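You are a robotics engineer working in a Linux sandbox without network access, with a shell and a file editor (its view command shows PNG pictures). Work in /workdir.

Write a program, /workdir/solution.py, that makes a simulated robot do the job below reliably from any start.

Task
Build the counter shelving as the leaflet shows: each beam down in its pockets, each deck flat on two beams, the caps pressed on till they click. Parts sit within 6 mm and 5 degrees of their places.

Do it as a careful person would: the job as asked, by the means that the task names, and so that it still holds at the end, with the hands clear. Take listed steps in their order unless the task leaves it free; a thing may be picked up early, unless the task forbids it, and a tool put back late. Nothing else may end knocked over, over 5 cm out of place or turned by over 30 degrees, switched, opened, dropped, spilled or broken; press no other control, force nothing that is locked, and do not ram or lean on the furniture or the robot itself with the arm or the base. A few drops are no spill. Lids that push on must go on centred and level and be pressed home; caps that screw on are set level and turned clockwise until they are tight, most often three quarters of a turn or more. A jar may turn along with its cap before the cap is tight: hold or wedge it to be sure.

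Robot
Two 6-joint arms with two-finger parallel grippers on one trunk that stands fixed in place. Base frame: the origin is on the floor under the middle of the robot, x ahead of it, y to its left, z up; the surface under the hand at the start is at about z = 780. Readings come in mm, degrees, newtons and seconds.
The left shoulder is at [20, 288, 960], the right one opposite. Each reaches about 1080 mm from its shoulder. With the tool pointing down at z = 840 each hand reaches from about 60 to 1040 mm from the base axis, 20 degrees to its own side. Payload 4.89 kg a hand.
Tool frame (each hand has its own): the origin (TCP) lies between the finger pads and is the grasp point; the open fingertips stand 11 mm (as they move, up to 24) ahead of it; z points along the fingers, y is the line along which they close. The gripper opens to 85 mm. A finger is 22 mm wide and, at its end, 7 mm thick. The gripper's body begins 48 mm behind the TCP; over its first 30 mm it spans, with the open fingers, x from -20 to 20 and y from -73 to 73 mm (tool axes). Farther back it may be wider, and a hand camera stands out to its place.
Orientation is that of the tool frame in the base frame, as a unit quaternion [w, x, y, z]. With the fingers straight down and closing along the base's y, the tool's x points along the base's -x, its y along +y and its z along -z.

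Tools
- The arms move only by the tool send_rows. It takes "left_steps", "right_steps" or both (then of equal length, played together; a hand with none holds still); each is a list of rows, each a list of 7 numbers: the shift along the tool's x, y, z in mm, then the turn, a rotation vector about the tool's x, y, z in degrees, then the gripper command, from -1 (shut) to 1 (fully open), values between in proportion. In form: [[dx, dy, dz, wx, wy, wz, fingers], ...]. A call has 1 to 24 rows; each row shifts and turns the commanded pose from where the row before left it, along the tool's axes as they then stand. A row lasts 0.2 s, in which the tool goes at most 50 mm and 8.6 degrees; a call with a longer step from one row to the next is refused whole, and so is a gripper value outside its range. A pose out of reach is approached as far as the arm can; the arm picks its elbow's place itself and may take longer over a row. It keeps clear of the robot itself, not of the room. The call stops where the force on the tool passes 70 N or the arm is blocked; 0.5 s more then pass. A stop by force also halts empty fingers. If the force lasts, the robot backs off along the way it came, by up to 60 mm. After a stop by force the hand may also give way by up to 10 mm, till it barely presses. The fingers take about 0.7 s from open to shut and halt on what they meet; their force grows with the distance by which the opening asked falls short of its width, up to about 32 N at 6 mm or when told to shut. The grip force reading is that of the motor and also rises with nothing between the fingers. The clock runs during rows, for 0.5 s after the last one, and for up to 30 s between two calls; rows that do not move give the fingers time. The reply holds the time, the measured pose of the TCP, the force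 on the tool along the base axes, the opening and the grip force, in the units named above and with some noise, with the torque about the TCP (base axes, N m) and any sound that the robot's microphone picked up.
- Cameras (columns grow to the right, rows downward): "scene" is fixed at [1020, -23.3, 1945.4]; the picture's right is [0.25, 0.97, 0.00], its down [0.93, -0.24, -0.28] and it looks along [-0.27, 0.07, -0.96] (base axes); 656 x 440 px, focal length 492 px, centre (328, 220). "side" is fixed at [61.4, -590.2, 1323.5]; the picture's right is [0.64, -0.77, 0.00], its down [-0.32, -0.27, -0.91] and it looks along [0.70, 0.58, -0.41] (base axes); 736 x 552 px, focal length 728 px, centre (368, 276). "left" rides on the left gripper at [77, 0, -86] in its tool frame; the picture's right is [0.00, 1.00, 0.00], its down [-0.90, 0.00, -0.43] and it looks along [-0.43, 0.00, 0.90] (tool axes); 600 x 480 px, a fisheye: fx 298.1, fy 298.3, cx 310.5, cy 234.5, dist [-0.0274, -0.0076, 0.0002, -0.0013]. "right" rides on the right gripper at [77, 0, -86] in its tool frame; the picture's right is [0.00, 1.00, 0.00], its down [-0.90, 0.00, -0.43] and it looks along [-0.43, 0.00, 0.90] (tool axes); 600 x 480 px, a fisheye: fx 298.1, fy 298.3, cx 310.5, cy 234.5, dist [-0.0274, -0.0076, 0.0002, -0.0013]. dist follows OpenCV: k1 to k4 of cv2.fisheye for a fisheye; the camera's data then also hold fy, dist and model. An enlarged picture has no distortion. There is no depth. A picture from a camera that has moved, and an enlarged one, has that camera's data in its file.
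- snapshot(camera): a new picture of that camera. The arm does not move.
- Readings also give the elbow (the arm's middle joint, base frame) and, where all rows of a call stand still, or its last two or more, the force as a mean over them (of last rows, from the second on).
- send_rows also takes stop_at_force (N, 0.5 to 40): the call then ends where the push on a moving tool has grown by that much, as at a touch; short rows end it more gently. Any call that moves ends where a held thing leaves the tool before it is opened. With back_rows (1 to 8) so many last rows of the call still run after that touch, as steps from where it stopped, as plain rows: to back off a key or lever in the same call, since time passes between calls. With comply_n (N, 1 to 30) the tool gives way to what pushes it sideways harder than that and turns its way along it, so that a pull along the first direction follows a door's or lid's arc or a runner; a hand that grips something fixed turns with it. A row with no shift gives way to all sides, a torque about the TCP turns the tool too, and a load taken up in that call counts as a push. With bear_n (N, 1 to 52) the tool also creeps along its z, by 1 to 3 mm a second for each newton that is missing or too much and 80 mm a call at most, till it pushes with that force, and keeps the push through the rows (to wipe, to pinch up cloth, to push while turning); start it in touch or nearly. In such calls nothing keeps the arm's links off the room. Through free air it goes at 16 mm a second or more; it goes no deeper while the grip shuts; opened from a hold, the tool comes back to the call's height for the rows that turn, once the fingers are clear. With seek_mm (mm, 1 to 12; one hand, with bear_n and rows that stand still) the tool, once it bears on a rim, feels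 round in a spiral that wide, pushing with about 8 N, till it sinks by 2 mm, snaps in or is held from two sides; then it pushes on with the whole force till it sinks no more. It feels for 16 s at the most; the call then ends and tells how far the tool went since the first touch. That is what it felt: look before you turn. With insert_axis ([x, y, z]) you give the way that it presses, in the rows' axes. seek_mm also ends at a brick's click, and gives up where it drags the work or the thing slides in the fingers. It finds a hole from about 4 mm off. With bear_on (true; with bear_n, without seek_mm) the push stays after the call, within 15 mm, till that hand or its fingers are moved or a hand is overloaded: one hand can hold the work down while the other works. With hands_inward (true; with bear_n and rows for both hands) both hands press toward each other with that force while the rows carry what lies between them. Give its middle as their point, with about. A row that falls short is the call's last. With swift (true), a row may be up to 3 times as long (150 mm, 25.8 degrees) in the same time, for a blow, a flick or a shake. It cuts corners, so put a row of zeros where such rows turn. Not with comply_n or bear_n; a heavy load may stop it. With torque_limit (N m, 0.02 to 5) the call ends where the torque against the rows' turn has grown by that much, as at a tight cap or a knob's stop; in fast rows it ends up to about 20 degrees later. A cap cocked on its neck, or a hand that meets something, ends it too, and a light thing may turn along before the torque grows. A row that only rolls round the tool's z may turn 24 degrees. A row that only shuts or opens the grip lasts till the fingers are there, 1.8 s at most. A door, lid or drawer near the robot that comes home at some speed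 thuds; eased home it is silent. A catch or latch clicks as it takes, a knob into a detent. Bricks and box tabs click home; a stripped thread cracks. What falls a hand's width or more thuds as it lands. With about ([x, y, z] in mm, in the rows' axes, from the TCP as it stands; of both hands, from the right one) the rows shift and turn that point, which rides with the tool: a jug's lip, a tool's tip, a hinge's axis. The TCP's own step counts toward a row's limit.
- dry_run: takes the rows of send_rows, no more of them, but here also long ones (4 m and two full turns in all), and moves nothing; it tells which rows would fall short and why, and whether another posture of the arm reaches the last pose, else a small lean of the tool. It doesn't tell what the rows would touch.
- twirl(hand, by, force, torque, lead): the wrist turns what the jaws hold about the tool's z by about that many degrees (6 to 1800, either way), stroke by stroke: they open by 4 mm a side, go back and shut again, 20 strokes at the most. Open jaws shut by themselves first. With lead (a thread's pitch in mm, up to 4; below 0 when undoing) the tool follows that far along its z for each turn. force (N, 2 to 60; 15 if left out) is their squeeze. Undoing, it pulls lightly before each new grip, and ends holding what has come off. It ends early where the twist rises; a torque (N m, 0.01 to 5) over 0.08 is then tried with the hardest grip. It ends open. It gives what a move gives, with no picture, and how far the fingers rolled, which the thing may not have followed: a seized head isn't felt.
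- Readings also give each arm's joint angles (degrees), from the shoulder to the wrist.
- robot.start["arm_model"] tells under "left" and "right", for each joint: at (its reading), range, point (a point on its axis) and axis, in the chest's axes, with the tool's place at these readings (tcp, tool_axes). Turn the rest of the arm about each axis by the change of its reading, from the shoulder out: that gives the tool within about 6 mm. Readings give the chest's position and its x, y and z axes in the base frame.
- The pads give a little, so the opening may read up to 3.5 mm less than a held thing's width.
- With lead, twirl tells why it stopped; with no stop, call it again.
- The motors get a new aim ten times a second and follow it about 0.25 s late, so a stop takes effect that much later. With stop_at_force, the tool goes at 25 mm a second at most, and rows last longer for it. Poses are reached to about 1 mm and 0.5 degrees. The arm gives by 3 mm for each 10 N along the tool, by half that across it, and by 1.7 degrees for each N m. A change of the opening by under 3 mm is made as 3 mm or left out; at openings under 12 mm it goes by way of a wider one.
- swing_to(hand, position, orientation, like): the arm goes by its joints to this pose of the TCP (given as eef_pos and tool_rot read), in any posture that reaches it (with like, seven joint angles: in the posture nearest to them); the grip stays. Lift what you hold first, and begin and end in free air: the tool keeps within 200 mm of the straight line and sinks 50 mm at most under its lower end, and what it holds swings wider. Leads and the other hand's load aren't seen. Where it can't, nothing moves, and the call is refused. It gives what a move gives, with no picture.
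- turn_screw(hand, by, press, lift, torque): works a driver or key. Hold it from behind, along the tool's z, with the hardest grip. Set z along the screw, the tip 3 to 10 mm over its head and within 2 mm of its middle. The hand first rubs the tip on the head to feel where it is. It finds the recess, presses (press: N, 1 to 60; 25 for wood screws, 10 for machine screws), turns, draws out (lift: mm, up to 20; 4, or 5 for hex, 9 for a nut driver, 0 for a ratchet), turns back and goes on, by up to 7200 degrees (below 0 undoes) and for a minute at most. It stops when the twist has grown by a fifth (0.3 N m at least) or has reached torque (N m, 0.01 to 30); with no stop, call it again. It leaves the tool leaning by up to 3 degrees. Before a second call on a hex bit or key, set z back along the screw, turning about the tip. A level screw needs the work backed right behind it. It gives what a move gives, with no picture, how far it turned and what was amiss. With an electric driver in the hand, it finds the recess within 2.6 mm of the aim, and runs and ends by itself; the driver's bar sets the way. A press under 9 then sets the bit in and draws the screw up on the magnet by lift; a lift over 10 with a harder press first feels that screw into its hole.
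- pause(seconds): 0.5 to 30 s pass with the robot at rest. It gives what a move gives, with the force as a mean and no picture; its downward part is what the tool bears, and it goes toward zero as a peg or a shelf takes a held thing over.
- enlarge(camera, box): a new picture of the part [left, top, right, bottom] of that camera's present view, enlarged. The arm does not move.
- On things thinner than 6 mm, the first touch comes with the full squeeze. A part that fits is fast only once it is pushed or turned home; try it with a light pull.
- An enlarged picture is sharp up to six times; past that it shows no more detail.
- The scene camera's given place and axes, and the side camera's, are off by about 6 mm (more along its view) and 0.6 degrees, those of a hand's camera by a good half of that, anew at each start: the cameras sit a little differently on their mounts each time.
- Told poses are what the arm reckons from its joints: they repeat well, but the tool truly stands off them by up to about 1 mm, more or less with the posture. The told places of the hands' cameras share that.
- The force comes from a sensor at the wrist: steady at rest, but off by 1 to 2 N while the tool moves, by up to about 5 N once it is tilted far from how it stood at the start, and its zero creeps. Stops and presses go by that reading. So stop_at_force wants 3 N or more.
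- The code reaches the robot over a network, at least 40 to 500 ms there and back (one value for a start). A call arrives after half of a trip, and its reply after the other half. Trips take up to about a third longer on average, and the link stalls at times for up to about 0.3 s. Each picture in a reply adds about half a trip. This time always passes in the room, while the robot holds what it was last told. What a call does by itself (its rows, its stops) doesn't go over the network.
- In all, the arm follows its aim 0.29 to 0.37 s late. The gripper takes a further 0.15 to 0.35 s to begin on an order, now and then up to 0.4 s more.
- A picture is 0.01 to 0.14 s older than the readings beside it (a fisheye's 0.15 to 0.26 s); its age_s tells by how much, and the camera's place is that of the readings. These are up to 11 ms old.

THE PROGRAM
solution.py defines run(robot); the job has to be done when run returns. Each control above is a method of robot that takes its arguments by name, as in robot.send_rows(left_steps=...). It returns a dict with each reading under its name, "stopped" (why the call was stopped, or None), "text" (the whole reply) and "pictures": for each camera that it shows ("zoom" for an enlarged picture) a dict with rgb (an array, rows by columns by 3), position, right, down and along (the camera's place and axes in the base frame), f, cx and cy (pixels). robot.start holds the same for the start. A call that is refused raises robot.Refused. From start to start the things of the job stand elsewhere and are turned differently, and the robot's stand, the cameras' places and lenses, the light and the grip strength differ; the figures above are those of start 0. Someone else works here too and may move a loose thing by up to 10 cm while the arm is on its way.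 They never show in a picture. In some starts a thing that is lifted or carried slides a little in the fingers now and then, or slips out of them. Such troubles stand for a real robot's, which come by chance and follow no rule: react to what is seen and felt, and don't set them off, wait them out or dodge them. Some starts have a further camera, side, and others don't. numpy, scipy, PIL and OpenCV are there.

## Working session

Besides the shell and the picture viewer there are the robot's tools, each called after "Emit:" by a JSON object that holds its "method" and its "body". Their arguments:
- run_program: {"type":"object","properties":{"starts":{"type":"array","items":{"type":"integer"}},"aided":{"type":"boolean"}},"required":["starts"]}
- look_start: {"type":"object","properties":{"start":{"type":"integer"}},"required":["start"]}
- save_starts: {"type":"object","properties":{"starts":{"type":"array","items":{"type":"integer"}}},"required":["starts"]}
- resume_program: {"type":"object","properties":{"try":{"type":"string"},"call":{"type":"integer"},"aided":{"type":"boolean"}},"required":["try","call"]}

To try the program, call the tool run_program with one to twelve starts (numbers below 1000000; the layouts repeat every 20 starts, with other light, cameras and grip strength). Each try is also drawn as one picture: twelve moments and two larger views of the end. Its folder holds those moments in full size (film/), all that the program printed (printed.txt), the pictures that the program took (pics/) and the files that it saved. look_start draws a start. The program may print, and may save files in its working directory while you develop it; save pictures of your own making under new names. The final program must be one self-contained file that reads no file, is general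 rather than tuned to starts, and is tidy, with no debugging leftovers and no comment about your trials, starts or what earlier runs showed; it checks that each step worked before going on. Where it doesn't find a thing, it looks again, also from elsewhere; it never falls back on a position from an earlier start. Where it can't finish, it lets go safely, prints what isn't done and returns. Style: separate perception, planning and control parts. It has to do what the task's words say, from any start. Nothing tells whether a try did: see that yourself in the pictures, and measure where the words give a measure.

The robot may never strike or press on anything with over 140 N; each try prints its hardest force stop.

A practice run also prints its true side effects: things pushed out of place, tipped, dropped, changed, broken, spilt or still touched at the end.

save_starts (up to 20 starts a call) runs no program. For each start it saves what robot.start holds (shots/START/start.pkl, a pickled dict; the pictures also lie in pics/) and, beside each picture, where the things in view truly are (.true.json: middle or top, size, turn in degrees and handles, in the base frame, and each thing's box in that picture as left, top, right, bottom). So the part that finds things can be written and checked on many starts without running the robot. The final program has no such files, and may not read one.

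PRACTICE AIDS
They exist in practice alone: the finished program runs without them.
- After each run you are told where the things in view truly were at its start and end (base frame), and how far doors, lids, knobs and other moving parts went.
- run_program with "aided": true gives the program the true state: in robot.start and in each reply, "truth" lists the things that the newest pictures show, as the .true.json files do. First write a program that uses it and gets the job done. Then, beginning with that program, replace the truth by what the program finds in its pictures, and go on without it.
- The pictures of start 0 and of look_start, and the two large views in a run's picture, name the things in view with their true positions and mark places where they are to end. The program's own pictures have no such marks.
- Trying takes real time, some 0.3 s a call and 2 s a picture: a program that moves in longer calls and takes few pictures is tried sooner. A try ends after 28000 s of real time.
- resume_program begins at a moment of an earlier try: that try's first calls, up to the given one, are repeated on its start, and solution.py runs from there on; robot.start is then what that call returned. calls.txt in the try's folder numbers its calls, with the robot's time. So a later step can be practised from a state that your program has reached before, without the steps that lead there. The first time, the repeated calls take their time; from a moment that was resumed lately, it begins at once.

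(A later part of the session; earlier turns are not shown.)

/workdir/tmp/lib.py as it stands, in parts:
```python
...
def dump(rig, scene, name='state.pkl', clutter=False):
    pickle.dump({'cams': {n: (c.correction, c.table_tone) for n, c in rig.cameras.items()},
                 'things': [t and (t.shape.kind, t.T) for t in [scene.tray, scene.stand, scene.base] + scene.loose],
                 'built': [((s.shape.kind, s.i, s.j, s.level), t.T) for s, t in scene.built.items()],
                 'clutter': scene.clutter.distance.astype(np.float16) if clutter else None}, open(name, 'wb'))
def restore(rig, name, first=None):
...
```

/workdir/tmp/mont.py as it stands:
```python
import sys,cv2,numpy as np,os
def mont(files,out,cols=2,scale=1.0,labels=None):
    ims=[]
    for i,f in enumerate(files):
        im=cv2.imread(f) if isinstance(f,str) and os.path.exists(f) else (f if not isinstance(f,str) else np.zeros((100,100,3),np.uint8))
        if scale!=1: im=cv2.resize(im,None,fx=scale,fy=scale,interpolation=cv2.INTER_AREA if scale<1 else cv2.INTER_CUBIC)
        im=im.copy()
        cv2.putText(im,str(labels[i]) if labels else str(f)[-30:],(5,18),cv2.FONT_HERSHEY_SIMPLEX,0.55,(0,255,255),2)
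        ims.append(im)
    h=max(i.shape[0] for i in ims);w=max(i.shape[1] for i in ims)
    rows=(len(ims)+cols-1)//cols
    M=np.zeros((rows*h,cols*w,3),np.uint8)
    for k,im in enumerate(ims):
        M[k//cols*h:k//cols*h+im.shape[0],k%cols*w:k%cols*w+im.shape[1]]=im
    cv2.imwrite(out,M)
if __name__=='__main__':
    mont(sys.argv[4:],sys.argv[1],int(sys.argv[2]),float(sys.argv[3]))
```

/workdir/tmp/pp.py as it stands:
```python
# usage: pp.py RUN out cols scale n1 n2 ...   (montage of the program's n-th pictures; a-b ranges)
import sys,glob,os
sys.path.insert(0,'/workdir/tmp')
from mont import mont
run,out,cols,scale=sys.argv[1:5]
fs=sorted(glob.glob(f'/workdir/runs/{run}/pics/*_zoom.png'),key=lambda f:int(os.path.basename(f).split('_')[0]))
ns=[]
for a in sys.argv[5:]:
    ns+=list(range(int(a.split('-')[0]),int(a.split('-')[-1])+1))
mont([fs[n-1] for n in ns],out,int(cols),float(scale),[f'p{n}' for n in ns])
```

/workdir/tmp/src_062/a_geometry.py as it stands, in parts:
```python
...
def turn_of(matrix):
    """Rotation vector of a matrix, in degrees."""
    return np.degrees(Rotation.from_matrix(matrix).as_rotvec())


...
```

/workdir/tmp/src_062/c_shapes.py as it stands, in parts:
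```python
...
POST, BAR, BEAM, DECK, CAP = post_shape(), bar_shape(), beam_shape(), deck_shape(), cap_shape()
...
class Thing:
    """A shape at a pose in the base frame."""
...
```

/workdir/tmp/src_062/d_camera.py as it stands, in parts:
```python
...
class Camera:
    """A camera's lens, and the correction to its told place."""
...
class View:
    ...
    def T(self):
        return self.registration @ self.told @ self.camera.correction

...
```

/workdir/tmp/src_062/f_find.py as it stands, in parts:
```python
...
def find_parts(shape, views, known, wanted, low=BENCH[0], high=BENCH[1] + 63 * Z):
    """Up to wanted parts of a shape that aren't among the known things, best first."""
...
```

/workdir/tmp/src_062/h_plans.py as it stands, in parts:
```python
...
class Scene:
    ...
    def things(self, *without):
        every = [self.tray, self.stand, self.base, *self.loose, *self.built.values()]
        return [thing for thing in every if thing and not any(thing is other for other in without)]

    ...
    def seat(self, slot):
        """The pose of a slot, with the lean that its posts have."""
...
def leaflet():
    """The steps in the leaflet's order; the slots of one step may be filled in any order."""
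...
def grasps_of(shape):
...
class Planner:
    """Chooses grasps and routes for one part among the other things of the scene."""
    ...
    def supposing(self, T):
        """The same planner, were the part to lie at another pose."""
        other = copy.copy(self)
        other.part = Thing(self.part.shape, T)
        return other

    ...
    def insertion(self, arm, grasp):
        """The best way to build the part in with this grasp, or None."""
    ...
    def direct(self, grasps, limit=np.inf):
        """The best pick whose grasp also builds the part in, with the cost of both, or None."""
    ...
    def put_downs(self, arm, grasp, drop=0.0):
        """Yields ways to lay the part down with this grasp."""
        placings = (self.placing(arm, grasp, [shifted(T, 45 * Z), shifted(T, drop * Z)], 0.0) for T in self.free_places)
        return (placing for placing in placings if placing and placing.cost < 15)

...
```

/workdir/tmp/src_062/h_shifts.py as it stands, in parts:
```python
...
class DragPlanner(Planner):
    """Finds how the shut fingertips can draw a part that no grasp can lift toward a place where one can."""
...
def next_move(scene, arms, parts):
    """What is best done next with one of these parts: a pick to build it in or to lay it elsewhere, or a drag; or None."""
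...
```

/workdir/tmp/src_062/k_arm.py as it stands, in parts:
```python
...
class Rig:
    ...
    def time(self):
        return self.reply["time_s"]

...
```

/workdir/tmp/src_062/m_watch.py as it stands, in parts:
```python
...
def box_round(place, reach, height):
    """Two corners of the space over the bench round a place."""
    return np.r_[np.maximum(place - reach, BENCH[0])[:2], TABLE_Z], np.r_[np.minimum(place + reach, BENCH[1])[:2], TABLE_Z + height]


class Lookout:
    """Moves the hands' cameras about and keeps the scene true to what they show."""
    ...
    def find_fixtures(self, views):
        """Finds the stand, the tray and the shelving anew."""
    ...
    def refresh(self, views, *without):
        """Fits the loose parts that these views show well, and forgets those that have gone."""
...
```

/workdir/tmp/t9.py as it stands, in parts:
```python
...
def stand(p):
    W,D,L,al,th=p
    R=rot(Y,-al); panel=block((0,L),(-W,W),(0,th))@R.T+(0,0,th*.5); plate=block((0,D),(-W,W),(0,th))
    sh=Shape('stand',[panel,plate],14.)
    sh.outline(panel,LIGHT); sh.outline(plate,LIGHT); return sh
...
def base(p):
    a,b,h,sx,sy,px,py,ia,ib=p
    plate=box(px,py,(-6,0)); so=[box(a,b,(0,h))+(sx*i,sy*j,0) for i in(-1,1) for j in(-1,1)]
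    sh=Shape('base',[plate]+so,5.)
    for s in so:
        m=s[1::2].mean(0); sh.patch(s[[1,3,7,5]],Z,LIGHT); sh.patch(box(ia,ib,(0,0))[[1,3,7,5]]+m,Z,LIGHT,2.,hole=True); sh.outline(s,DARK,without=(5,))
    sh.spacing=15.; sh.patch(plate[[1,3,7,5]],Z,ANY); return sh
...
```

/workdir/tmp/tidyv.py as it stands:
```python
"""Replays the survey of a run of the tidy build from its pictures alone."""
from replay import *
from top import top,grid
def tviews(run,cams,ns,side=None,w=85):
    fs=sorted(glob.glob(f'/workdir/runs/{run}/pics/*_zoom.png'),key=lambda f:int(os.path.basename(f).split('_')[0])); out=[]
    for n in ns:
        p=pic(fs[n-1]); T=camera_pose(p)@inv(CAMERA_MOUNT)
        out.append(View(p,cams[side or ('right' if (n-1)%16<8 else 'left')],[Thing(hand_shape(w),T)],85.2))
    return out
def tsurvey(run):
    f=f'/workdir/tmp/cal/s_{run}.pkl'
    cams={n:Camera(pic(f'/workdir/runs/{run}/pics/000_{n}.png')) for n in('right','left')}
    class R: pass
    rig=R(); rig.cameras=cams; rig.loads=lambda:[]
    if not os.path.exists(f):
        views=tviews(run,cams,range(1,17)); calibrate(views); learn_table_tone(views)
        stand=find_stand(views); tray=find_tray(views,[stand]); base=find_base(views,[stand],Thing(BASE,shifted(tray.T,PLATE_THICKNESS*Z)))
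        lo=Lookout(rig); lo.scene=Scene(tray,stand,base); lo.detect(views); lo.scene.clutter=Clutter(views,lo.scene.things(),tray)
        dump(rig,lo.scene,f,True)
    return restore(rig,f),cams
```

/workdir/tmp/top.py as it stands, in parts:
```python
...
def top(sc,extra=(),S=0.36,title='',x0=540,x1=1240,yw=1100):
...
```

View /workdir/runs/062_start305/film.png

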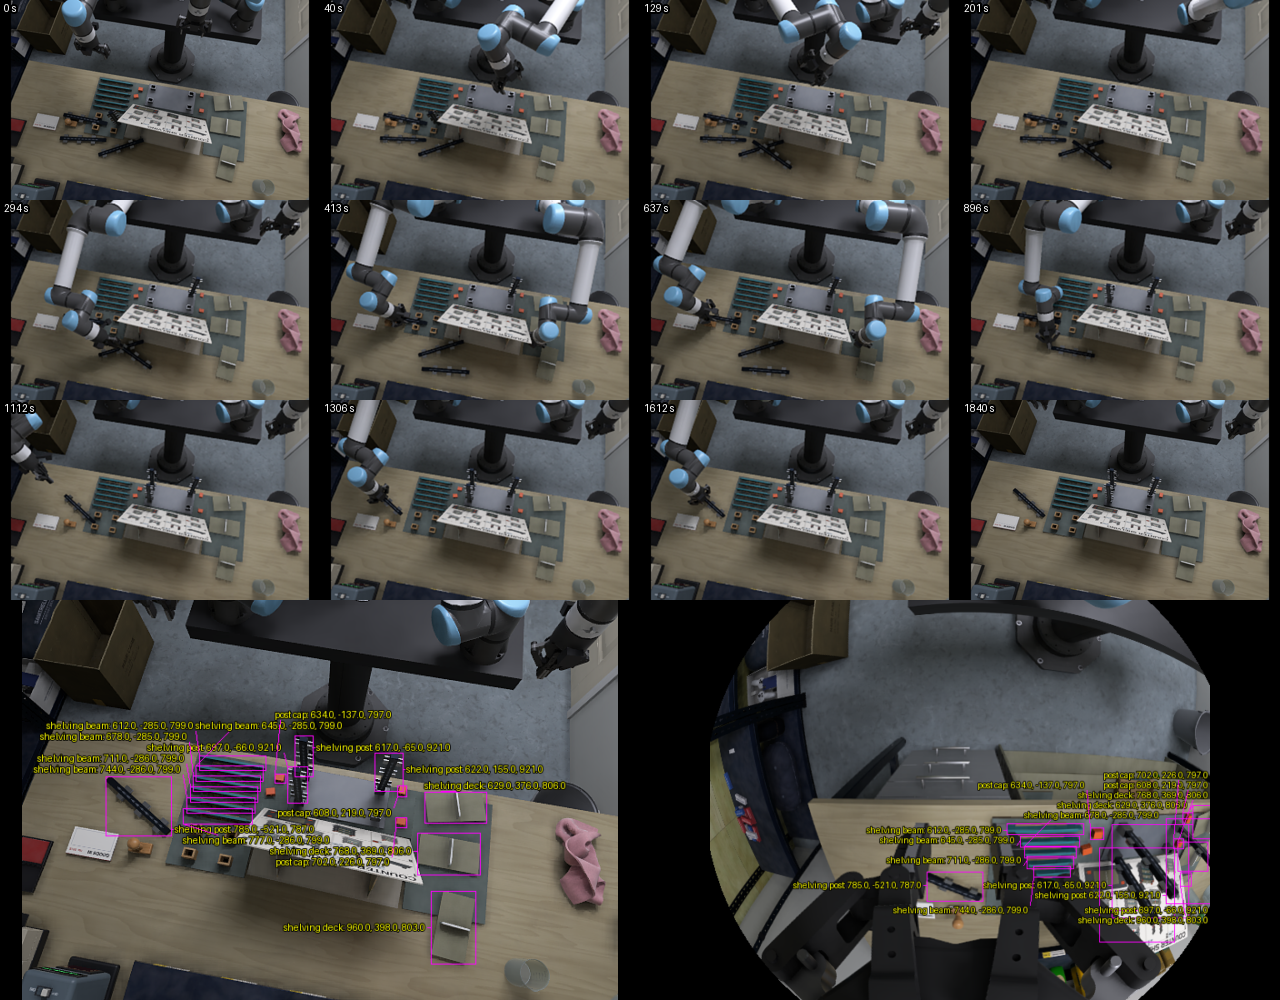

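```bash
cd /workdir/tmp; export OMP_NUM_THREADS=1; python3 pp.py 062_start305 m2.png 5 0.55 121-135; cat ../src/n_handle.py
```

```text
# ---------------------------------------------------------------- control: handling parts

ENTRY = {POST: SOCKET_DEPTH, BEAM: POCKET_HEIGHT, DECK: DECK_CLEAT, CAP: CAP_HEIGHT - CAP_ROOF}
DRAG_PRESS, GIVE = 8.0, 0.5


class Handler:
    """Takes parts, draws them nearer, lays them down and builds them in."""

    def __init__(self, rig, lookout):
        self.rig, self.lookout = rig, lookout

    @property
    def scene(self):
        return self.lookout.scene

    def travel(self, arm, T, opening=None):
        solids = self.scene.solids()
        arm.other.park(solids)
        if opening is not None:
            arm.back_off(solids)
            arm.set_opening(opening)
        q = arm.kinematics.posture(T)
        if q is None or not arm.go(q, solids):
            raise Trouble(f"the {arm.side} arm has no way there")

    @contextlib.contextmanager
    def attempt(self, arm, T):
        """Notes a failure at the tool pose T, and then backs the hand out the way it came."""
        try:
            yield
        except Trouble:
            self.scene.failures.append(T)
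            arm.retrace()
            raise

    def take(self, pick):
        arm, part, planned = pick.arm, pick.part, pick.T
        with self.attempt(arm, planned):
            self.travel(arm, shifted(planned, pick.back), pick.opening)
            self.lookout.glance(part, arm)
        T = pick.T
        with self.attempt(arm, T):
            arm.reach(shifted(T, 28 * unit(pick.back)), 14.0)
            stopped = arm.reach(T, 5.0, stop_at_force=6)
            log("approach", stopped, inv(T) @ arm.T, arm.force)
            if stopped and gap(arm.T, T)[0] > 3:
                raise Trouble(f"the fingers met something on the way to a {part.shape.kind}")
            self.lift(pick, [shifted(P, T[:3, 3] - planned[:3, 3]) for P in pick.lifts])
        if pick.pull is None:
            self.lookout.find_load(arm)
        else:
            self.pull_free(arm, pick.pull)

    def pull_free(self, arm, way):
        """Pulls the held part out of a wedge and lets go. If it sits tight, the other hand holds the tray down."""
        start, helper = arm.T, arm.other
        try:
            if not self.pull(arm, start, way, 12, 20):
                hold = tray_hold(self.scene, helper, start[:3, 3], way)
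                if hold is None:
                    raise Trouble("no hand can hold the tray")
                with self.attempt(helper, hold):
                    self.travel(helper, shifted(hold, 25 * Z), 0)
                    self.touch(helper, hold)
                    self.press(helper, 48)
                    self.rig.shaken = True
                    self.pull(arm, start, way, 46, 600)
                helper.straight(shifted(helper.T, 30 * Z), 10.0, 1)
        finally:
            if arm.load:
                self.scene.loose.append(arm.held())
                self.scene.failures.append(start)
                self.release(arm)

    def pull(self, arm, start, way, most, patience):
        """Pulls steadily with up to so much force, for so many seconds at most. Tells whether the part came free."""
        along, unloaded, until = unit(way), arm.force, self.rig.time + patience
        left, drag = np.linalg.norm(way), 0.0
        while self.rig.time < until and (left > 0 or drag > 8 and left > -30):
            step = np.clip(GIVE * (most - drag), 0, 2.5)
            if arm.straight(shifted(arm.aim, step * along), 2.5, 2 if step > 1.5 else 16):
                break
            left, drag = (way - (arm.T - start)[:3, 3]) @ along, (unloaded - arm.force) @ along
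            log("  pull", left, drag, arm.force, arm.other.force, arm.other.T[:3, 3])
        arm.straight(arm.T, 5.0, 2)
        return left <= 0 and drag <= 8

    def lift(self, pick, poses):
        """Shuts the fingers on a part and draws it out; puts it back if it doesn't come."""
        arm, part, grasp, mark = pick.arm, pick.part, pick.grasp, len(pick.arm.trail)
        try:
            arm.set_opening(0)
            log("shut", arm.width, grasp.width, arm.force, arm.reading("gripper_force"))
            if not -4.0 < arm.width - grasp.width < 5.0:
                raise Trouble(f"the fingers didn't shut on a {part.shape.kind}")
            self.scene.loose.remove(part)
            arm.load, arm.grip = Thing(part.shape, grasp.held), arm.width
            for P in poses:
                arm.creep(P, 12.0)
            log("lifted", arm.width, arm.force)
            if not -4.0 < arm.width - grasp.width < 1.5:
                raise Trouble(f"a {part.shape.kind} lies askew in the fingers")
        except Lost:
            raise
        except Trouble:
            arm.retrace(mark)
            if arm.load:
                self.scene.loose.append(part)
            arm.load = None
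            arm.set_opening(pick.opening)
            raise

    def release(self, arm):
        arm.load = None
        arm.set_opening(arm.width + 14)
        arm.straight(arm.aim @ pose(-30 * Z), 5.0, 1, stop_at_force=8)
        arm.trail = []

    def put_down(self, arm, placing):
        above, down = (P @ inv(arm.load.T) for P in placing.poses)
        with self.attempt(arm, down):
            self.travel(arm, above)
            self.lookout.find_load(arm)
            down = placing.poses[-1] @ inv(arm.load.T)
            arm.creep(shifted(down, 35 * Z))
            arm.reach(shifted(down, -10 * Z), 4.0, stop_at_force=5)
            log("put down", arm.T[2, 3] - down[2, 3])
            if arm.T[2, 3] - down[2, 3] > 15:
                raise Trouble(f"something lies where a {arm.load.shape.kind} was to go")
        self.scene.loose.append(arm.held())
        self.release(arm)

    def drag(self, drag):
        """Moves a part along with the shut fingertips or a held beam. Returns the pose that it should then have."""
        arm, part, planned = drag.arm, drag.part, drag.part.T
        with self.attempt(arm, drag.tools[0]):
            self.travel(arm, shifted(drag.tools[0], 12 * Z), 0)
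            self.lookout.glance(part, arm)
        tools = [shifted(T, (part.at - planned[:3, 3]) * (1, 1, 0)) for T in drag.tools]
        with self.attempt(arm, drag.tools[0]):
            arm.creep(shifted(tools[0], 10 * Z))
            done = self.draw(arm, tools) if drag.pressed else self.push(arm, tools)
        arm.straight(shifted(arm.T, 12 * Z - 6 * (not drag.pressed) * unit(tools[-1][:3, 3] - tools[0][:3, 3])), 5.0, 1, stop_at_force=8)
        self.scene.failures.append(drag.tools[0])
        self.scene.drag_goals[part], end = drag.goals, blend(planned, drag.end, done)
        if not drag.pressed and done < 0.5:
            self.scene.jams.append((end[:3, 3], (tools[-1] - tools[0])[:3, 3]))
        return end

    def draw(self, arm, tools):
        """Presses on a part from above and keeps that press along the tool poses. Returns the share of the way that it held."""
        arm.rest()
        unloaded = arm.force
        stopped = arm.reach(shifted(tools[0], -12 * Z), 2.0, 1, stop_at_force=3)
        log("touch", bool(stopped), arm.T[:3, 3] - tools[0][:3, 3], arm.force - unloaded)
        if not stopped:
            raise Trouble("the fingertips didn't meet the part that they were to draw")
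        arm.straight(shifted(arm.aim, -DRAG_PRESS * GIVE * Z), 2.0, 2)
        level = arm.T[2, 3]
        for done, (A, B) in enumerate(zip(tools, tools[1:])):
            push = arm.force - unloaded
            log("  drag", done, arm.T[:3, 3] - tools[0][:3, 3], push)
            rise = np.clip(0.7 * GIVE * (push[2] - DRAG_PRESS), -3, 3)
            if np.linalg.norm(push[:2]) > 12 or arm.T[2, 3] < level - 7 \
                    or arm.straight(shifted(arm.aim, B[:3, 3] - A[:3, 3] + rise * Z), 5.0, 2, stop_at_force=14):
                return max(done - 1, 0) / (len(tools) - 1)
        return 1.0

    def push(self, arm, tools):
        """Sets the fingertips down beside a part and pushes it along. Returns the share of the way that it went."""
        if arm.reach(tools[0], 2.0, 1, stop_at_force=4):
            if arm.T[2, 3] > tools[0][2, 3] + 3:
                raise Trouble("the fingertips met something beside the part that they were to push")
            arm.straight(shifted(arm.T, 2 * Z), 2.0, 1)
        way = (tools[-1][:3, 3] - tools[0][:3, 3]) * (1, 1, 0)
        arm.straight(shifted(arm.aim, way), 5.0, 2, stop_at_force=8)
        log("push", arm.T[:3, 3] - tools[0][:3, 3], way, arm.force)
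        return float(np.clip((arm.T[:3, 3] - tools[0][:3, 3]) @ way / (way @ way), 0, 1))

    def push_stand(self, push):
        arm, (start, end) = push.arm, push.tools
        way = (end - start)[:3, 3]
        with self.attempt(arm, start):
            self.travel(arm, shifted(start, -25 * unit(way)), 0)
            arm.creep(start)
            arm.straight(shifted(arm.aim, way), 5.0, 2, stop_at_force=12)
            log("stand pushed", (arm.T - start)[:3, 3], way, arm.force)
        arm.straight(shifted(arm.T, -25 * unit(way)), 5.0, 1, stop_at_force=8)
        self.lookout.follow_stand(arm, (arm.T - start)[:3, 3] + 25 * unit(way))

    def look_at_work(self, arm, watched, close):
        """Pictures of the shelving and the held part, by the working hand and by the one that watches."""
        whole, spots = [thing.corners() for thing in self.scene.shelving()], []
        if arm.load:
            held = arm.held()
            whole.append(padded(held.spheres()[::4, :3], 15))
            spots = [padded(spot, 22) for spot in apply(held.T, SIGHTS[held.shape]) if close and arm.sees(spot)]
        return (self.lookout.pictures_of(arm, np.vstack(whole), *spots[:1]),
                self.lookout.pictures_of(arm.other, np.vstack(whole)) if watched else [])

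    def locate(self, arm, slot, watched, close):
        """Finds the shelving and the held part anew."""
        views, side_views = self.look_at_work(arm, watched, close)
        self.lookout.find_shelving(views, side_views)
        if not self.lookout.find_load(arm, views + side_views):
            raise Trouble(f"the {slot} isn't where the fingers took it")

    def align(self, arm, slot, offsets, grip, watched, close):
        """Brings the held part to the first of the poses, given from its seat, that were planned for this grip."""
        for _ in range(3):
            self.locate(arm, slot, watched, close)
            poses = [self.scene.seat(slot) @ offset for offset in offsets]
            slid = np.greater(gap(inv(grip), inv(arm.load.T)), (2.5, 1.5)).any()
            if slid and not Planner(self.scene, arm.held(), [arm]).placing(arm, held_grasp(arm), poses, 0.0, slot, 2.5):
                raise Trouble(f"the {slot} has slid too far in the fingers")
            distance, angle = gap(arm.held().T, poses[0])
            log("align", poses[0][:3, 3] - arm.held().at, angle, slid)
            arm.creep(poses[0] @ inv(arm.load.T), 5.0, 4.0)
            if distance < 2.5 and angle < 1.5:
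                return

    def free_posts(self, arm):
        """Eases a beam lengthwise both ways, so that a post which it has caught and pushed along can spring back."""
        middle, along = arm.aim, arm.held().T[:3, 0]
        for shift in (3.5, -3.5, 0.0):
            arm.straight(shifted(middle, shift * along), 3.5, 2, stop_at_force=4)

    def descend(self, arm, slot, offset, watched):
        """Lowers the held part onto its seat, with more force only once it has entered. Tells whether it got there."""
        def height():
            return arm.held().at[2] - (self.scene.seat(slot) @ offset)[2, 3]

        margin, deepest = {CAP: (4, -4), BEAM: (2.5, -1.8)}.get(slot.shape, (2.5, -2.5))
        touched = False
        for force in (6, 12, 20):
            stopped = arm.reach(shifted(self.scene.seat(slot) @ offset, -7 * Z) @ inv(arm.load.T), 3.0, 1, stop_at_force=force)
            touched = touched or bool(stopped)
            log("descend", force, bool(stopped), arm.held().at - (self.scene.seat(slot) @ offset)[:3, 3], arm.force, arm.reading("wrist_torque"))
            if not deepest < height() < margin and force < 20:
                self.locate(arm, slot, watched, False)
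                log("  then", height())
            if not stopped or height() < margin or height() > ENTRY[slot.shape] - 4:
                break
        if not stopped:
            arm.straight(arm.T, 5.0, 1)
        elif slot.shape is BEAM and -5 < height() < deepest:
            # The notches over a beam's tabs let it sink deeper when it is the wrong way up.
            arm.load.T = arm.load.T @ pose(rotation=rot(X, 180))
            raise Trouble(f"the {slot} is upside down")
        return touched and -4 < height() < margin

    def press(self, arm, most):
        """Presses straight down, harder step by step, till a click is heard. Tells whether there was one."""
        start, heard = arm.aim, len(self.rig.sounds)
        for depth in np.arange(2.5, 40, 2.5):
            stopped = arm.straight(shifted(start, -depth * Z), 2.5, 2)
            log("  press", depth, arm.T[2, 3] - start[2, 3], arm.force, self.rig.sounds[heard:])
            if stopped or self.clicked(heard) or arm.force[2] > most or arm.T[2, 3] < start[2, 3] - 12:
                break
        return self.clicked(heard)

    def clicked(self, since):
        return any("snap" in sound or "click" in sound for sound in self.rig.sounds[since:])

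    def insert(self, arm, placing):
        slot, heard, grip = placing.slot, len(self.rig.sounds), arm.load.T
        offsets = [inv(self.scene.seat(slot)) @ P for P in placing.poses]
        tools = [P @ inv(arm.load.T) for P in placing.poses]
        with self.attempt(arm, tools[-1]):
            self.travel(arm, tools[0])
            points = np.vstack([apply(placing.poses[k], WATCHED[slot.shape]) for k in (0, -2, -1)])
            watched = self.lookout.watch(arm, [tools[-1] @ pose(-45 * Z), *tools], points)
            log("watched", watched, (arm.other.T @ CAMERA_MOUNT)[:3, 3] - placing.poses[-1][:3, 3])
            self.align(arm, slot, offsets, grip, watched, False)
            for k in range(1, len(offsets) - 1):
                arm.creep(self.scene.seat(slot) @ offsets[k] @ inv(arm.load.T), 5.0)
                if slot.shape is BEAM and k == len(offsets) - 2:
                    self.free_posts(arm)
                self.align(arm, slot, offsets[k:], grip, watched, True)
            for retries in (2, 1, 0):
                mark = len(arm.trail)
                if self.descend(arm, slot, offsets[-1], watched):
                    break
                if not retries:
                    raise Trouble(f"the {slot} doesn't go in")
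                arm.retrace(mark)
                self.align(arm, slot, offsets[-2:], grip, watched, True)
        if slot.shape is CAP and not self.clicked(heard):
            self.press(arm, 36)
            arm.straight(arm.T, 5.0, 2)
        self.release(arm)
        views, side_views = self.look_at_work(arm, watched, False)
        self.lookout.find_shelving(views, side_views, [Thing(slot.shape, self.scene.seat(slot) @ offsets[-1])])
        seat = self.scene.seat(slot) @ offsets[-1]
        if not self.lookout.seated(slot, seat, views + side_views):
            raise Trouble(f"the {slot} isn't in its place")
        self.scene.built[slot] = Thing(slot.shape, seat)
        if slot.shape is CAP and not self.clicked(heard):
            self.scene.unclicked.append(slot)

    def press_home(self, slot):
        """Presses a cap that sits on its post with the shut fingertips. Tells whether it clicked."""
        top = apply(self.scene.built[slot].T, CAP_HEIGHT / 2 * Z)
        plan = fingertip_press(self.scene, self.lookout.free_arms, top)
        if not plan:
            raise Trouble(f"no hand can press on the {slot}")
        arm, T = plan
        with self.attempt(arm, T):
            self.travel(arm, shifted(T, 25 * Z), 0)
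            self.lookout.find_shelving(self.look_at_work(arm, False, False)[0])
            self.touch(arm, shifted(T, apply(self.scene.built[slot].T, CAP_HEIGHT / 2 * Z) - top))
            clicked = self.press(arm, 56)
        arm.straight(shifted(arm.T, 30 * Z), 10.0, 1)
        return clicked

    def touch(self, arm, T):
        """Lowers the hand till its fingertips meet what should lie under them at this pose."""
        arm.creep(shifted(T, 12 * Z))
        if not arm.reach(shifted(T, -8 * Z), 3.0, 1, stop_at_force=5):
            raise Trouble("the fingertips didn't meet what they were to press")
```

View /workdir/tmp/m2.png

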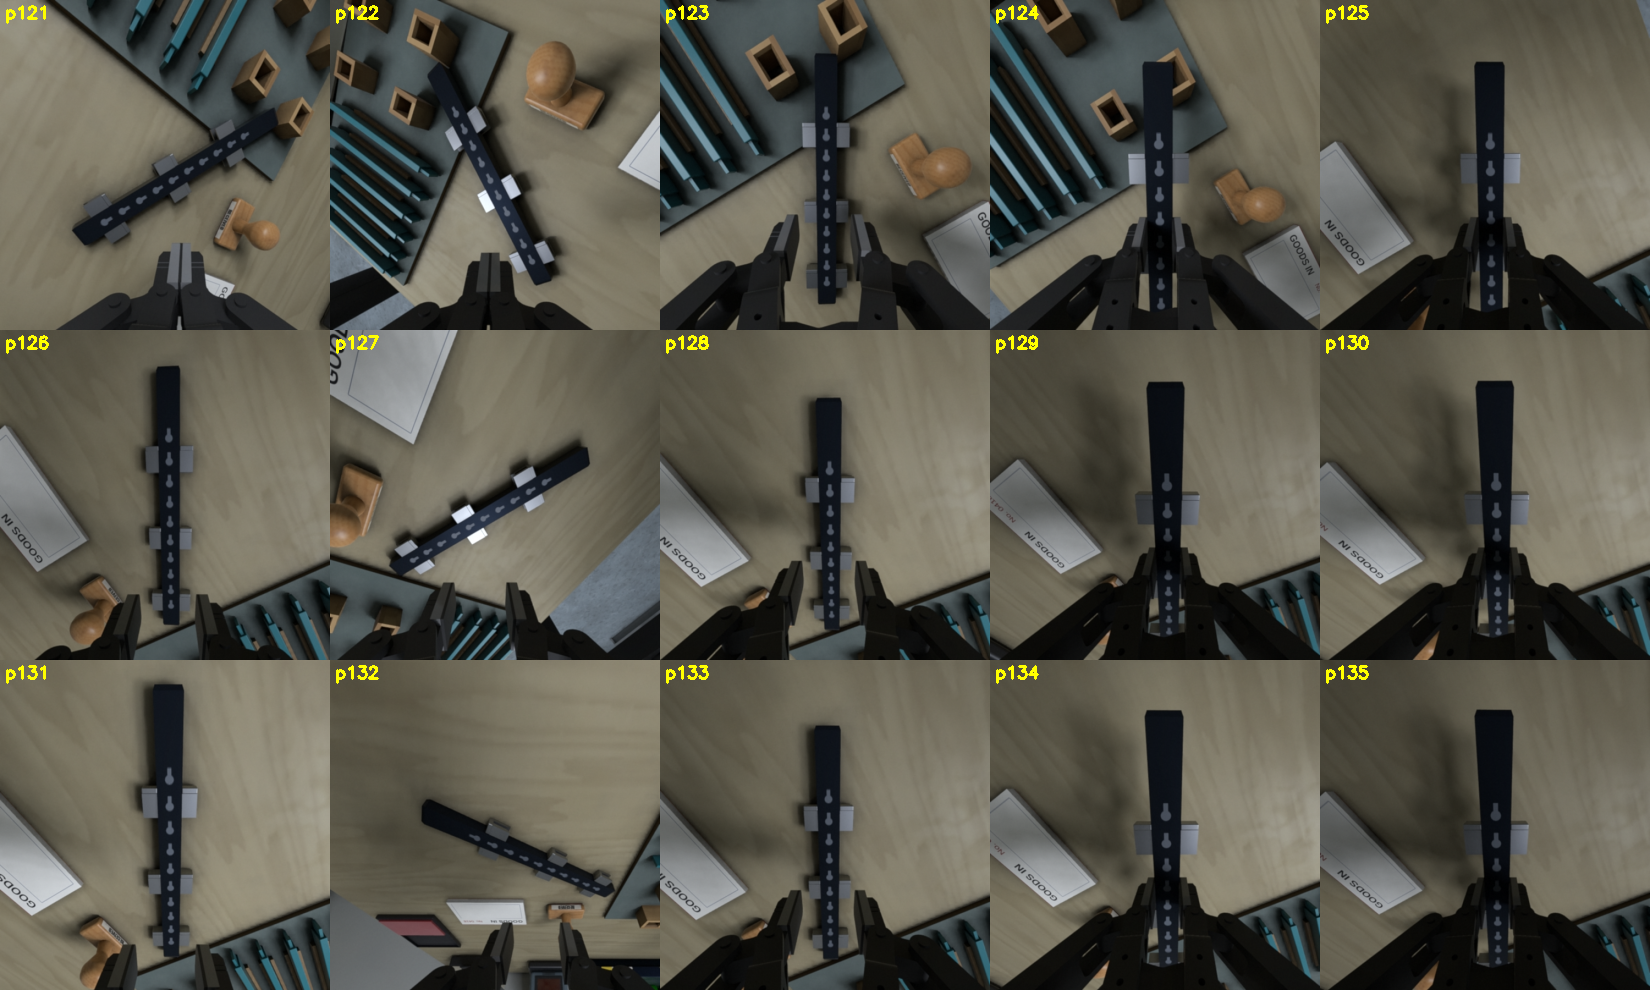

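```bash
cd /workdir/tmp; export OMP_NUM_THREADS=1; cat > y6.py <<'E'
from tidyv import *
run='062_start305'
sc,cams=tsurvey(run)
sc.loose=[p for p in sc.loose if p.shape is not POST]
views=tviews(run,cams,range(63,71),'right')+tviews(run,cams,range(71,78),'left')
class R: pass
rig=R(); rig.cameras=cams; rig.loads=lambda:[]; rig.shaken=True; rig.stirred=[]
lo=Lookout(rig); lo.scene=sc
print('before',sc.stand.at,turn_of(sc.stand.T[:3,:3]),sc.base.at)
S=leaflet()[0]
sc.built[S[3]]=Thing(POST,sc.seat(S[3]))
lo.find_fixtures(views); lo.refresh(views)
print('after',sc.stand.at,turn_of(sc.stand.T[:3,:3]),sc.base.at,turn_of(sc.base.T[:3,:3]))
for slot in S[1:]: sc.built[slot]=Thing(POST,sc.seat(slot))
vs=tviews(run,cams,[131,132],'right',36)
post=find_parts(POST,vs,sc.things(),1,*box_round(np.array([785,-521,787.]),200,63))[0]; print(say(post),post.merit)
sc.loose.append(post)
dump(rig,sc,'/workdir/tmp/cal/y6.pkl',True)
pl=DragPlanner(sc,post,ARMS); print([str(s) for s in pl.slots])
print('direct',pl.direct(grasps_of(POST)))
for arm in ARMS:
    ok=[(g,pl.insertion(arm,g)) for g in grasps_of(POST)]
    ok=[(g,p) for g,p in ok if p]
    print(arm.side,len(ok))
    for g,p in sorted(ok,key=lambda x:x[1].cost+x[0].cost)[:12]: print('   w',g.width,'z',g.spot[2],'tilt',round(math.degrees(math.asin(-g.T[2,2]))),'cost',round(g.cost,1),round(p.cost,1))
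mv=next_move(sc,ARMS,[post]); g=mv.grasp; print(mv.arm.side,mv.cost,'w',g.width,'z',g.spot[2],'tilt',round(math.degrees(math.asin(-g.T[2,2]))))
cv2.imwrite('m.png',top(sc,S=.9,title='305',yw=1500)[0])
E
timeout 550 python3 y6.py
```

```text
before [739.65  51.37 793.53] [ 0.1   2.83 -3.11] [658.84  48.61 796.1 ]
after [737.25  46.45 793.47] [ 0.09  2.84 -2.32] [659.05  43.91 795.88] [ 0.    0.   -1.15]
[ 785 -522  787] az60 el-0 roll1 0.8041943825097474
['rear left post']
direct None
right 152
   w 14 z 0.0 tilt 54 cost 1.6 0.0
   w 14 z 0.0 tilt 54 cost 1.6 0.0
   w 14 z 0.0 tilt 54 cost 1.6 0.0
   w 14 z 0.0 tilt 54 cost 1.6 0.0
   w 14 z -10.0 tilt 54 cost 3.1 0.0
   w 14 z -10.0 tilt 54 cost 3.1 0.0
   w 14 z 20.0 tilt 54 cost 4.6 0.0
   w 14 z 20.0 tilt 54 cost 4.6 0.0
   w 14 z 20.0 tilt 54 cost 4.6 0.0
   w 14 z 20.0 tilt 54 cost 4.6 0.0
   w 14 z 0.0 tilt 54 cost 5.2 0.0
   w 14 z 0.0 tilt 54 cost 5.2 0.0
left 426
   w 14 z 0.0 tilt 30 cost 0.9 0.0
   w 14 z 0.0 tilt 30 cost 0.9 0.0
   w 14 z 0.0 tilt 42 cost 1.3 0.0
   w 14 z 0.0 tilt 42 cost 1.3 0.0
   w 14 z 0.0 tilt 42 cost 1.3 0.0
   w 14 z 0.0 tilt 42 cost 1.3 0.0
   w 14 z 0.0 tilt 54 cost 1.6 0.0
   w 14 z 0.0 tilt 54 cost 1.6 0.0
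   w 14 z 0.0 tilt 54 cost 1.6 0.0
   w 14 z 0.0 tilt 54 cost 1.6 0.0
   w 14 z -10.0 tilt 30 cost 2.4 0.0
   w 14 z -10.0 tilt 30 cost 2.4 0.0
right 51.9 w 20 z -10.0 tilt 0
```

```bash
cd /workdir/tmp; export OMP_NUM_THREADS=1; cat > y7.py <<'E'
from tidyv import *
cams={n:Camera(pic(f'/workdir/runs/062_start305/pics/000_{n}.png')) for n in('right','left')}
class R: pass
rig=R(); rig.cameras=cams; rig.loads=lambda:[]
sc=restore(rig,'/workdir/tmp/cal/y6.pkl')
post=[p for p in sc.loose if p.shape is POST][0]
mv=next_move(sc,ARMS,[post]); g=mv.grasp
pl=Planner(sc,post,ARMS)
from collections import Counter
for arm in ARMS:
    print(arm.side,sorted(Counter((x.width,round(math.degrees(math.asin(-x.T[2,2])))) for x in grasps_of(POST) if pl.insertion(arm,x)).items()))
    print([ (x.spot[2],round(math.degrees(math.asin(-x.T[2,2])))) for x in grasps_of(POST) if x.width==20 and pl.insertion(arm,x)][:30])
t0=time.time(); print('free',len(pl.free_places),time.time()-t0)
t0=time.time(); downs=list(pl.put_downs(mv.arm,g)); print('downs',len(downs),time.time()-t0)
print(Counter(tuple(p.poses[-1][:2,3].round().astype(int)) for p in downs))
t0=time.time()
for k,p in enumerate(downs):
    if k%5: continue
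    t1=time.time(); plan=pl.supposing(p.poses[-1]).direct(grasps_of(POST),150)
    print(k,say(Thing(POST,p.poses[-1])),plan and (round(plan[0]),plan[1].arm.side,plan[1].grasp.width),round(time.time()-t1,1),flush=True)
    if time.time()-t0>400: break
E
timeout 570 python3 y7.py
```

```text
right [((14, 30), 16), ((14, 42), 40), ((14, 45), 4), ((14, 54), 60), ((14, 60), 4), ((14, 75), 4), ((20, 30), 8), ((20, 42), 8), ((20, 54), 8)]
[(np.float64(117.0), 54), (np.float64(117.0), 54), (np.float64(117.0), 42), (np.float64(117.0), 42), (np.float64(117.0), 30), (np.float64(117.0), 30), (np.float64(117.0), 54), (np.float64(117.0), 54), (np.float64(117.0), 42), (np.float64(117.0), 42), (np.float64(117.0), 30), (np.float64(117.0), 30), (np.float64(117.0), 30), (np.float64(117.0), 30), (np.float64(117.0), 42), (np.float64(117.0), 42), (np.float64(117.0), 54), (np.float64(117.0), 54), (np.float64(117.0), 30), (np.float64(117.0), 30), (np.float64(117.0), 42), (np.float64(117.0), 42), (np.float64(117.0), 54), (np.float64(117.0), 54)]
left [((14, -30), 16), ((14, -15), 48), ((14, 15), 88), ((14, 30), 88), ((14, 42), 84), ((14, 45), 4), ((14, 54), 68), ((14, 60), 4), ((14, 75), 4), ((14, 90), 2), ((20, 30), 4), ((20, 42), 8), ((20, 54), 8)]
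[(np.float64(117.0), 54), (np.float64(117.0), 54), (np.float64(117.0), 42), (np.float64(117.0), 42), (np.float64(117.0), 30), (np.float64(117.0), 54), (np.float64(117.0), 54), (np.float64(117.0), 42), (np.float64(117.0), 42), (np.float64(117.0), 30), (np.float64(117.0), 30), (np.float64(117.0), 42), (np.float64(117.0), 42), (np.float64(117.0), 54), (np.float64(117.0), 54), (np.float64(117.0), 30), (np.float64(117.0), 42), (np.float64(117.0), 42), (np.float64(117.0), 54), (np.float64(117.0), 54)]
free 908 0.6344442367553711
downs 108 0.789891242980957
Counter({(np.int64(740), np.int64(-566)): 11, (np.int64(740), np.int64(-611)): 11, (np.int64(740), np.int64(-521)): 10, (np.int64(740), np.int64(-656)): 10, (np.int64(785), np.int64(-656)): 7, (np.int64(785), np.int64(-566)): 6, (np.int64(740), np.int64(-476)): 6, (np.int64(785), np.int64(-611)): 6, (np.int64(695), np.int64(-566)): 6, (np.int64(695), np.int64(-611)): 6, (np.int64(695), np.int64(-656)): 6, (np.int64(785), np.int64(-521)): 4, (np.int64(695), np.int64(-521)): 4, (np.int64(740), np.int64(-431)): 2, (np.int64(650), np.int64(-566)): 2, (np.int64(650), np.int64(-611)): 2, (np.int64(605), np.int64(-566)): 2, (np.int64(650), np.int64(-656)): 2, (np.int64(605), np.int64(-611)): 2, (np.int64(605), np.int64(-656)): 2, (np.int64(785), np.int64(-476)): 1})
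0 [ 785 -521  787] az60 el0 roll0 None 0.1
5 [ 785 -566  787] az90 el0 roll0 None 0.1
10 [ 740 -521  787] az30 el0 roll0 None 0.1
15 [ 740 -566  787] az-90 el0 roll0 None 0.1
20 [ 740 -566  787] az90 el0 roll0 None 0.1
25 [ 740 -476  787] az30 el0 roll0 None 0.2
30 [ 785 -611  787] az-60 el0 roll0 None 0.1
35 [ 695 -521  787] az-60 el0 roll0 None 0.1
40 [ 740 -611  787] az-90 el0 roll0 None 0.1
45 [ 740 -611  787] az90 el0 roll0 None 0.1
50 [ 695 -566  787] az60 el0 roll0 None 0.1
55 [ 785 -566  787] az-60 el0 roll0 None 0.1
60 [ 695 -611  787] az90 el0 roll0 None 0.1
65 [ 785 -656  787] az-90 el0 roll0 None 0.1
70 [ 740 -656  787] az-60 el0 roll0 None 0.1
75 [ 740 -656  787] az120 el0 roll0 None 0.1
80 [ 740 -521  787] az180 el0 roll0 None 0.1
85 [ 695 -656  787] az120 el0 roll0 None 0.1
90 [ 740 -656  787] az-150 el0 roll0 None 0.1
95 [ 650 -656  787] az-90 el0 roll0 None 0.1
100 [ 740 -656  787] az-0 el0 roll0 None 0.1
105 [ 785 -656  787] az-30 el0 roll0 None 0.0
```

View /workdir/tmp/m.png

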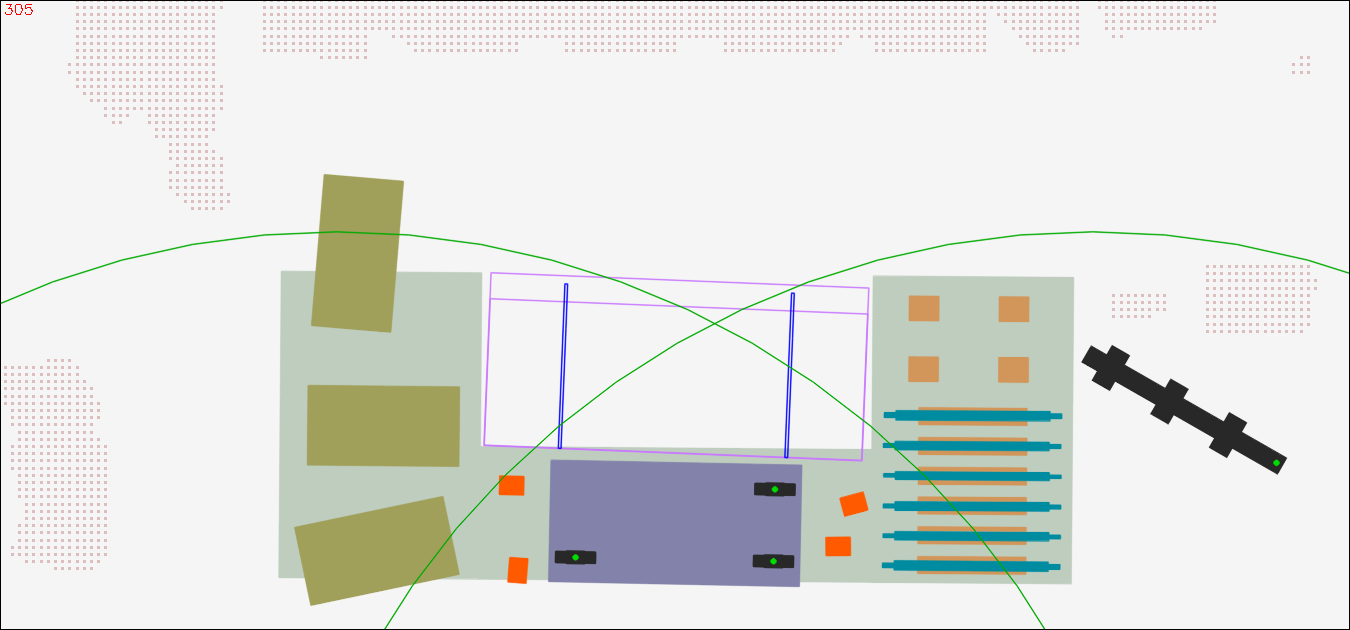

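```bash
cd /workdir/tmp; export OMP_NUM_THREADS=1; python3 pp.py 062_start305 m2.png 8 0.4 17-56; cat dev.py; echo ----; cat e49.py; echo ---; cat build.sh
```

```text
import pickle, os, time
LOG = []
def _fmt(v):
    if isinstance(v, np.ndarray) and v.ndim == 0: v = float(v)
    if isinstance(v, np.ndarray) and v.shape == (4, 4): return _fmt(np.r_[v[:3, 3], turn_of(v[:3, :3])])
    if isinstance(v, (np.ndarray, list, tuple)): return '[' + ' '.join(_fmt(x) for x in v) + ']'
    if isinstance(v, (float, np.floating)): return f'{v:.2f}' if abs(v) < 10 else f'{v:.1f}'
    return str(v)
RIG = []
def log(*a):
    with open('log.txt', 'a') as f:
        f.write((f'c{RIG[0].ncall} p{RIG[0].npic} t{RIG[0].reply["time_s"]:.0f} ' if RIG else '') + ' '.join(_fmt(x) for x in a) + '\n')
_init, _call, _pic = Rig.__init__, Rig.call, Rig.picture
def _i(s, robot):
    s.ncall = s.npic = 0
    _init(s, robot); RIG[:] = [s]
def _c(s, control, **k):
    s.ncall += 1; r = _call(s, control, **k)
    extra = [l[:130] for l in r['text'].split('\n') if not l.startswith(('time_s', 'left', 'right', 'chest')) and 'as much as was asked' not in l]
    if extra: log('   reply', extra, [k for k in r if not k.startswith(('time_s', 'left', 'right', 'chest', 'stopped', 'text', 'pictures'))])
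    return r
def _p(s, name, crop):
    s.ncall += 1; s.npic += 1; v = _pic(s, name, crop)
    pickle.dump((name, v.opening, [b.T for b in v.blockers], [a.width for a in s.arms.values()], JOB and JOB[0].scene and brief(JOB[0])), open(f'v{s.npic:03d}.pkl', 'wb'))
    return v
JOB = []
def brief(job):
    sc = job.scene
    return {'things': [t and (t.shape.kind, t.T) for t in [sc.tray, sc.stand, sc.base] + sc.loose], 'built': [((s.shape.kind, s.i, s.j, s.level), t.T) for s, t in sc.built.items()],
            'held': [(a.load.shape.kind, a.held().T) for a in job.arms if a.load]}
_jinit = Job.__init__
def _j(s, rig): _jinit(s, rig); JOB[:] = [s]
Job.__init__ = _j
Rig.__init__, Rig.call, Rig.picture = _i, _c, _p
SHAPES = {s.kind: s for s in (POST, BEAM, DECK, CAP, BASE, TRAY, STAND)}
def dump(rig, scene, name='state.pkl', clutter=False):
    pickle.dump({'cams': {n: (c.correction, c.table_tone) for n, c in rig.cameras.items()},
                 'things': [t and (t.shape.kind, t.T) for t in [scene.tray, scene.stand, scene.base] + scene.loose],
                 'built': [((s.shape.kind, s.i, s.j, s.level), t.T) for s, t in scene.built.items()],
                 'clutter': scene.clutter.distance.astype(np.float16) if clutter else None}, open(name, 'wb'))
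def restore(rig, name, first=None):
    d = pickle.load(open(name, 'rb'))
    for n, (c, t) in d['cams'].items():
        if rig and n in rig.cameras: rig.cameras[n].correction, rig.cameras[n].table_tone = c, t
    th = [t and Thing(SHAPES[t[0]], t[1]) for t in d['things']]
    sc = Scene(*th[:3]); sc.loose = th[3:]
    for t in sc.loose:
        if t.shape is BEAM and t.T[2, 2] < -0.7: pass
    sc.clutter = Clutter.__new__(Clutter)
    sc.clutter.distance = (pickle.load(open(first, 'rb')) if first else d)['clutter'].astype(np.float32); sc.clutter.taken = sc.clutter.distance < 0; sc.clutter.leave_out(sc.things())
    sc.built = {Slot(SHAPES[k], i, j, l): Thing(SHAPES[k], T) for (k, i, j, l), T in d['built']}
    for t in sc.things(): t.T = pose(t.at, Rotation.from_matrix(t.T[:3, :3]).as_matrix())
    return sc
def resumed(robot, name):
    import json
    first = pickle.load(open('/workdir/shots/0/start.pkl', 'rb')); d = '/workdir/shots/' + name.split('start')[1] + '/pics/000_'
    st = dict(robot.pause(seconds=0.5)); st['arm_model'] = robot.start.get('arm_model', first['arm_model'])
    st['pictures'] = {n: dict(json.load(open(d + n + '.json')), rgb=cv2.imread(d + n + '.png')) for n in ('left', 'right', 'scene')}
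    robot.start = st
    return Rig(robot)
def checkpoint(job):
    if not job.scene or any(a.load for a in job.arms): return
    n = len(job.scene.built); dump(job.rig, job.scene, f'state_c{job.rig.ncall}.pkl', True); log('CHECKPOINT built', n, 'real', round(time.time() - T0), 'cpu', round(time.process_time()), 'MB', __import__('resource').getrusage(0).ru_maxrss // 1024)
T0 = time.time()
def resume_job(robot, name, call):
    job = Job(resumed(robot, name)); job.lookout.scene = restore(job.rig, f'/workdir/runs/{name}/state_c{call}.pkl'); job.rig.ncall = call + 1; return job
----
def run(robot):
    job = resume_job(robot, '056_start236', 873)
    job.build()
    job.wind_up()
    print(job.undone())
---
#!/bin/bash
# usage: build.sh extra.py ...   (concatenates src + extras into solution.py)
cd /workdir; cat src/*.py "$@" > solution.py; python3 -m py_compile solution.py
```

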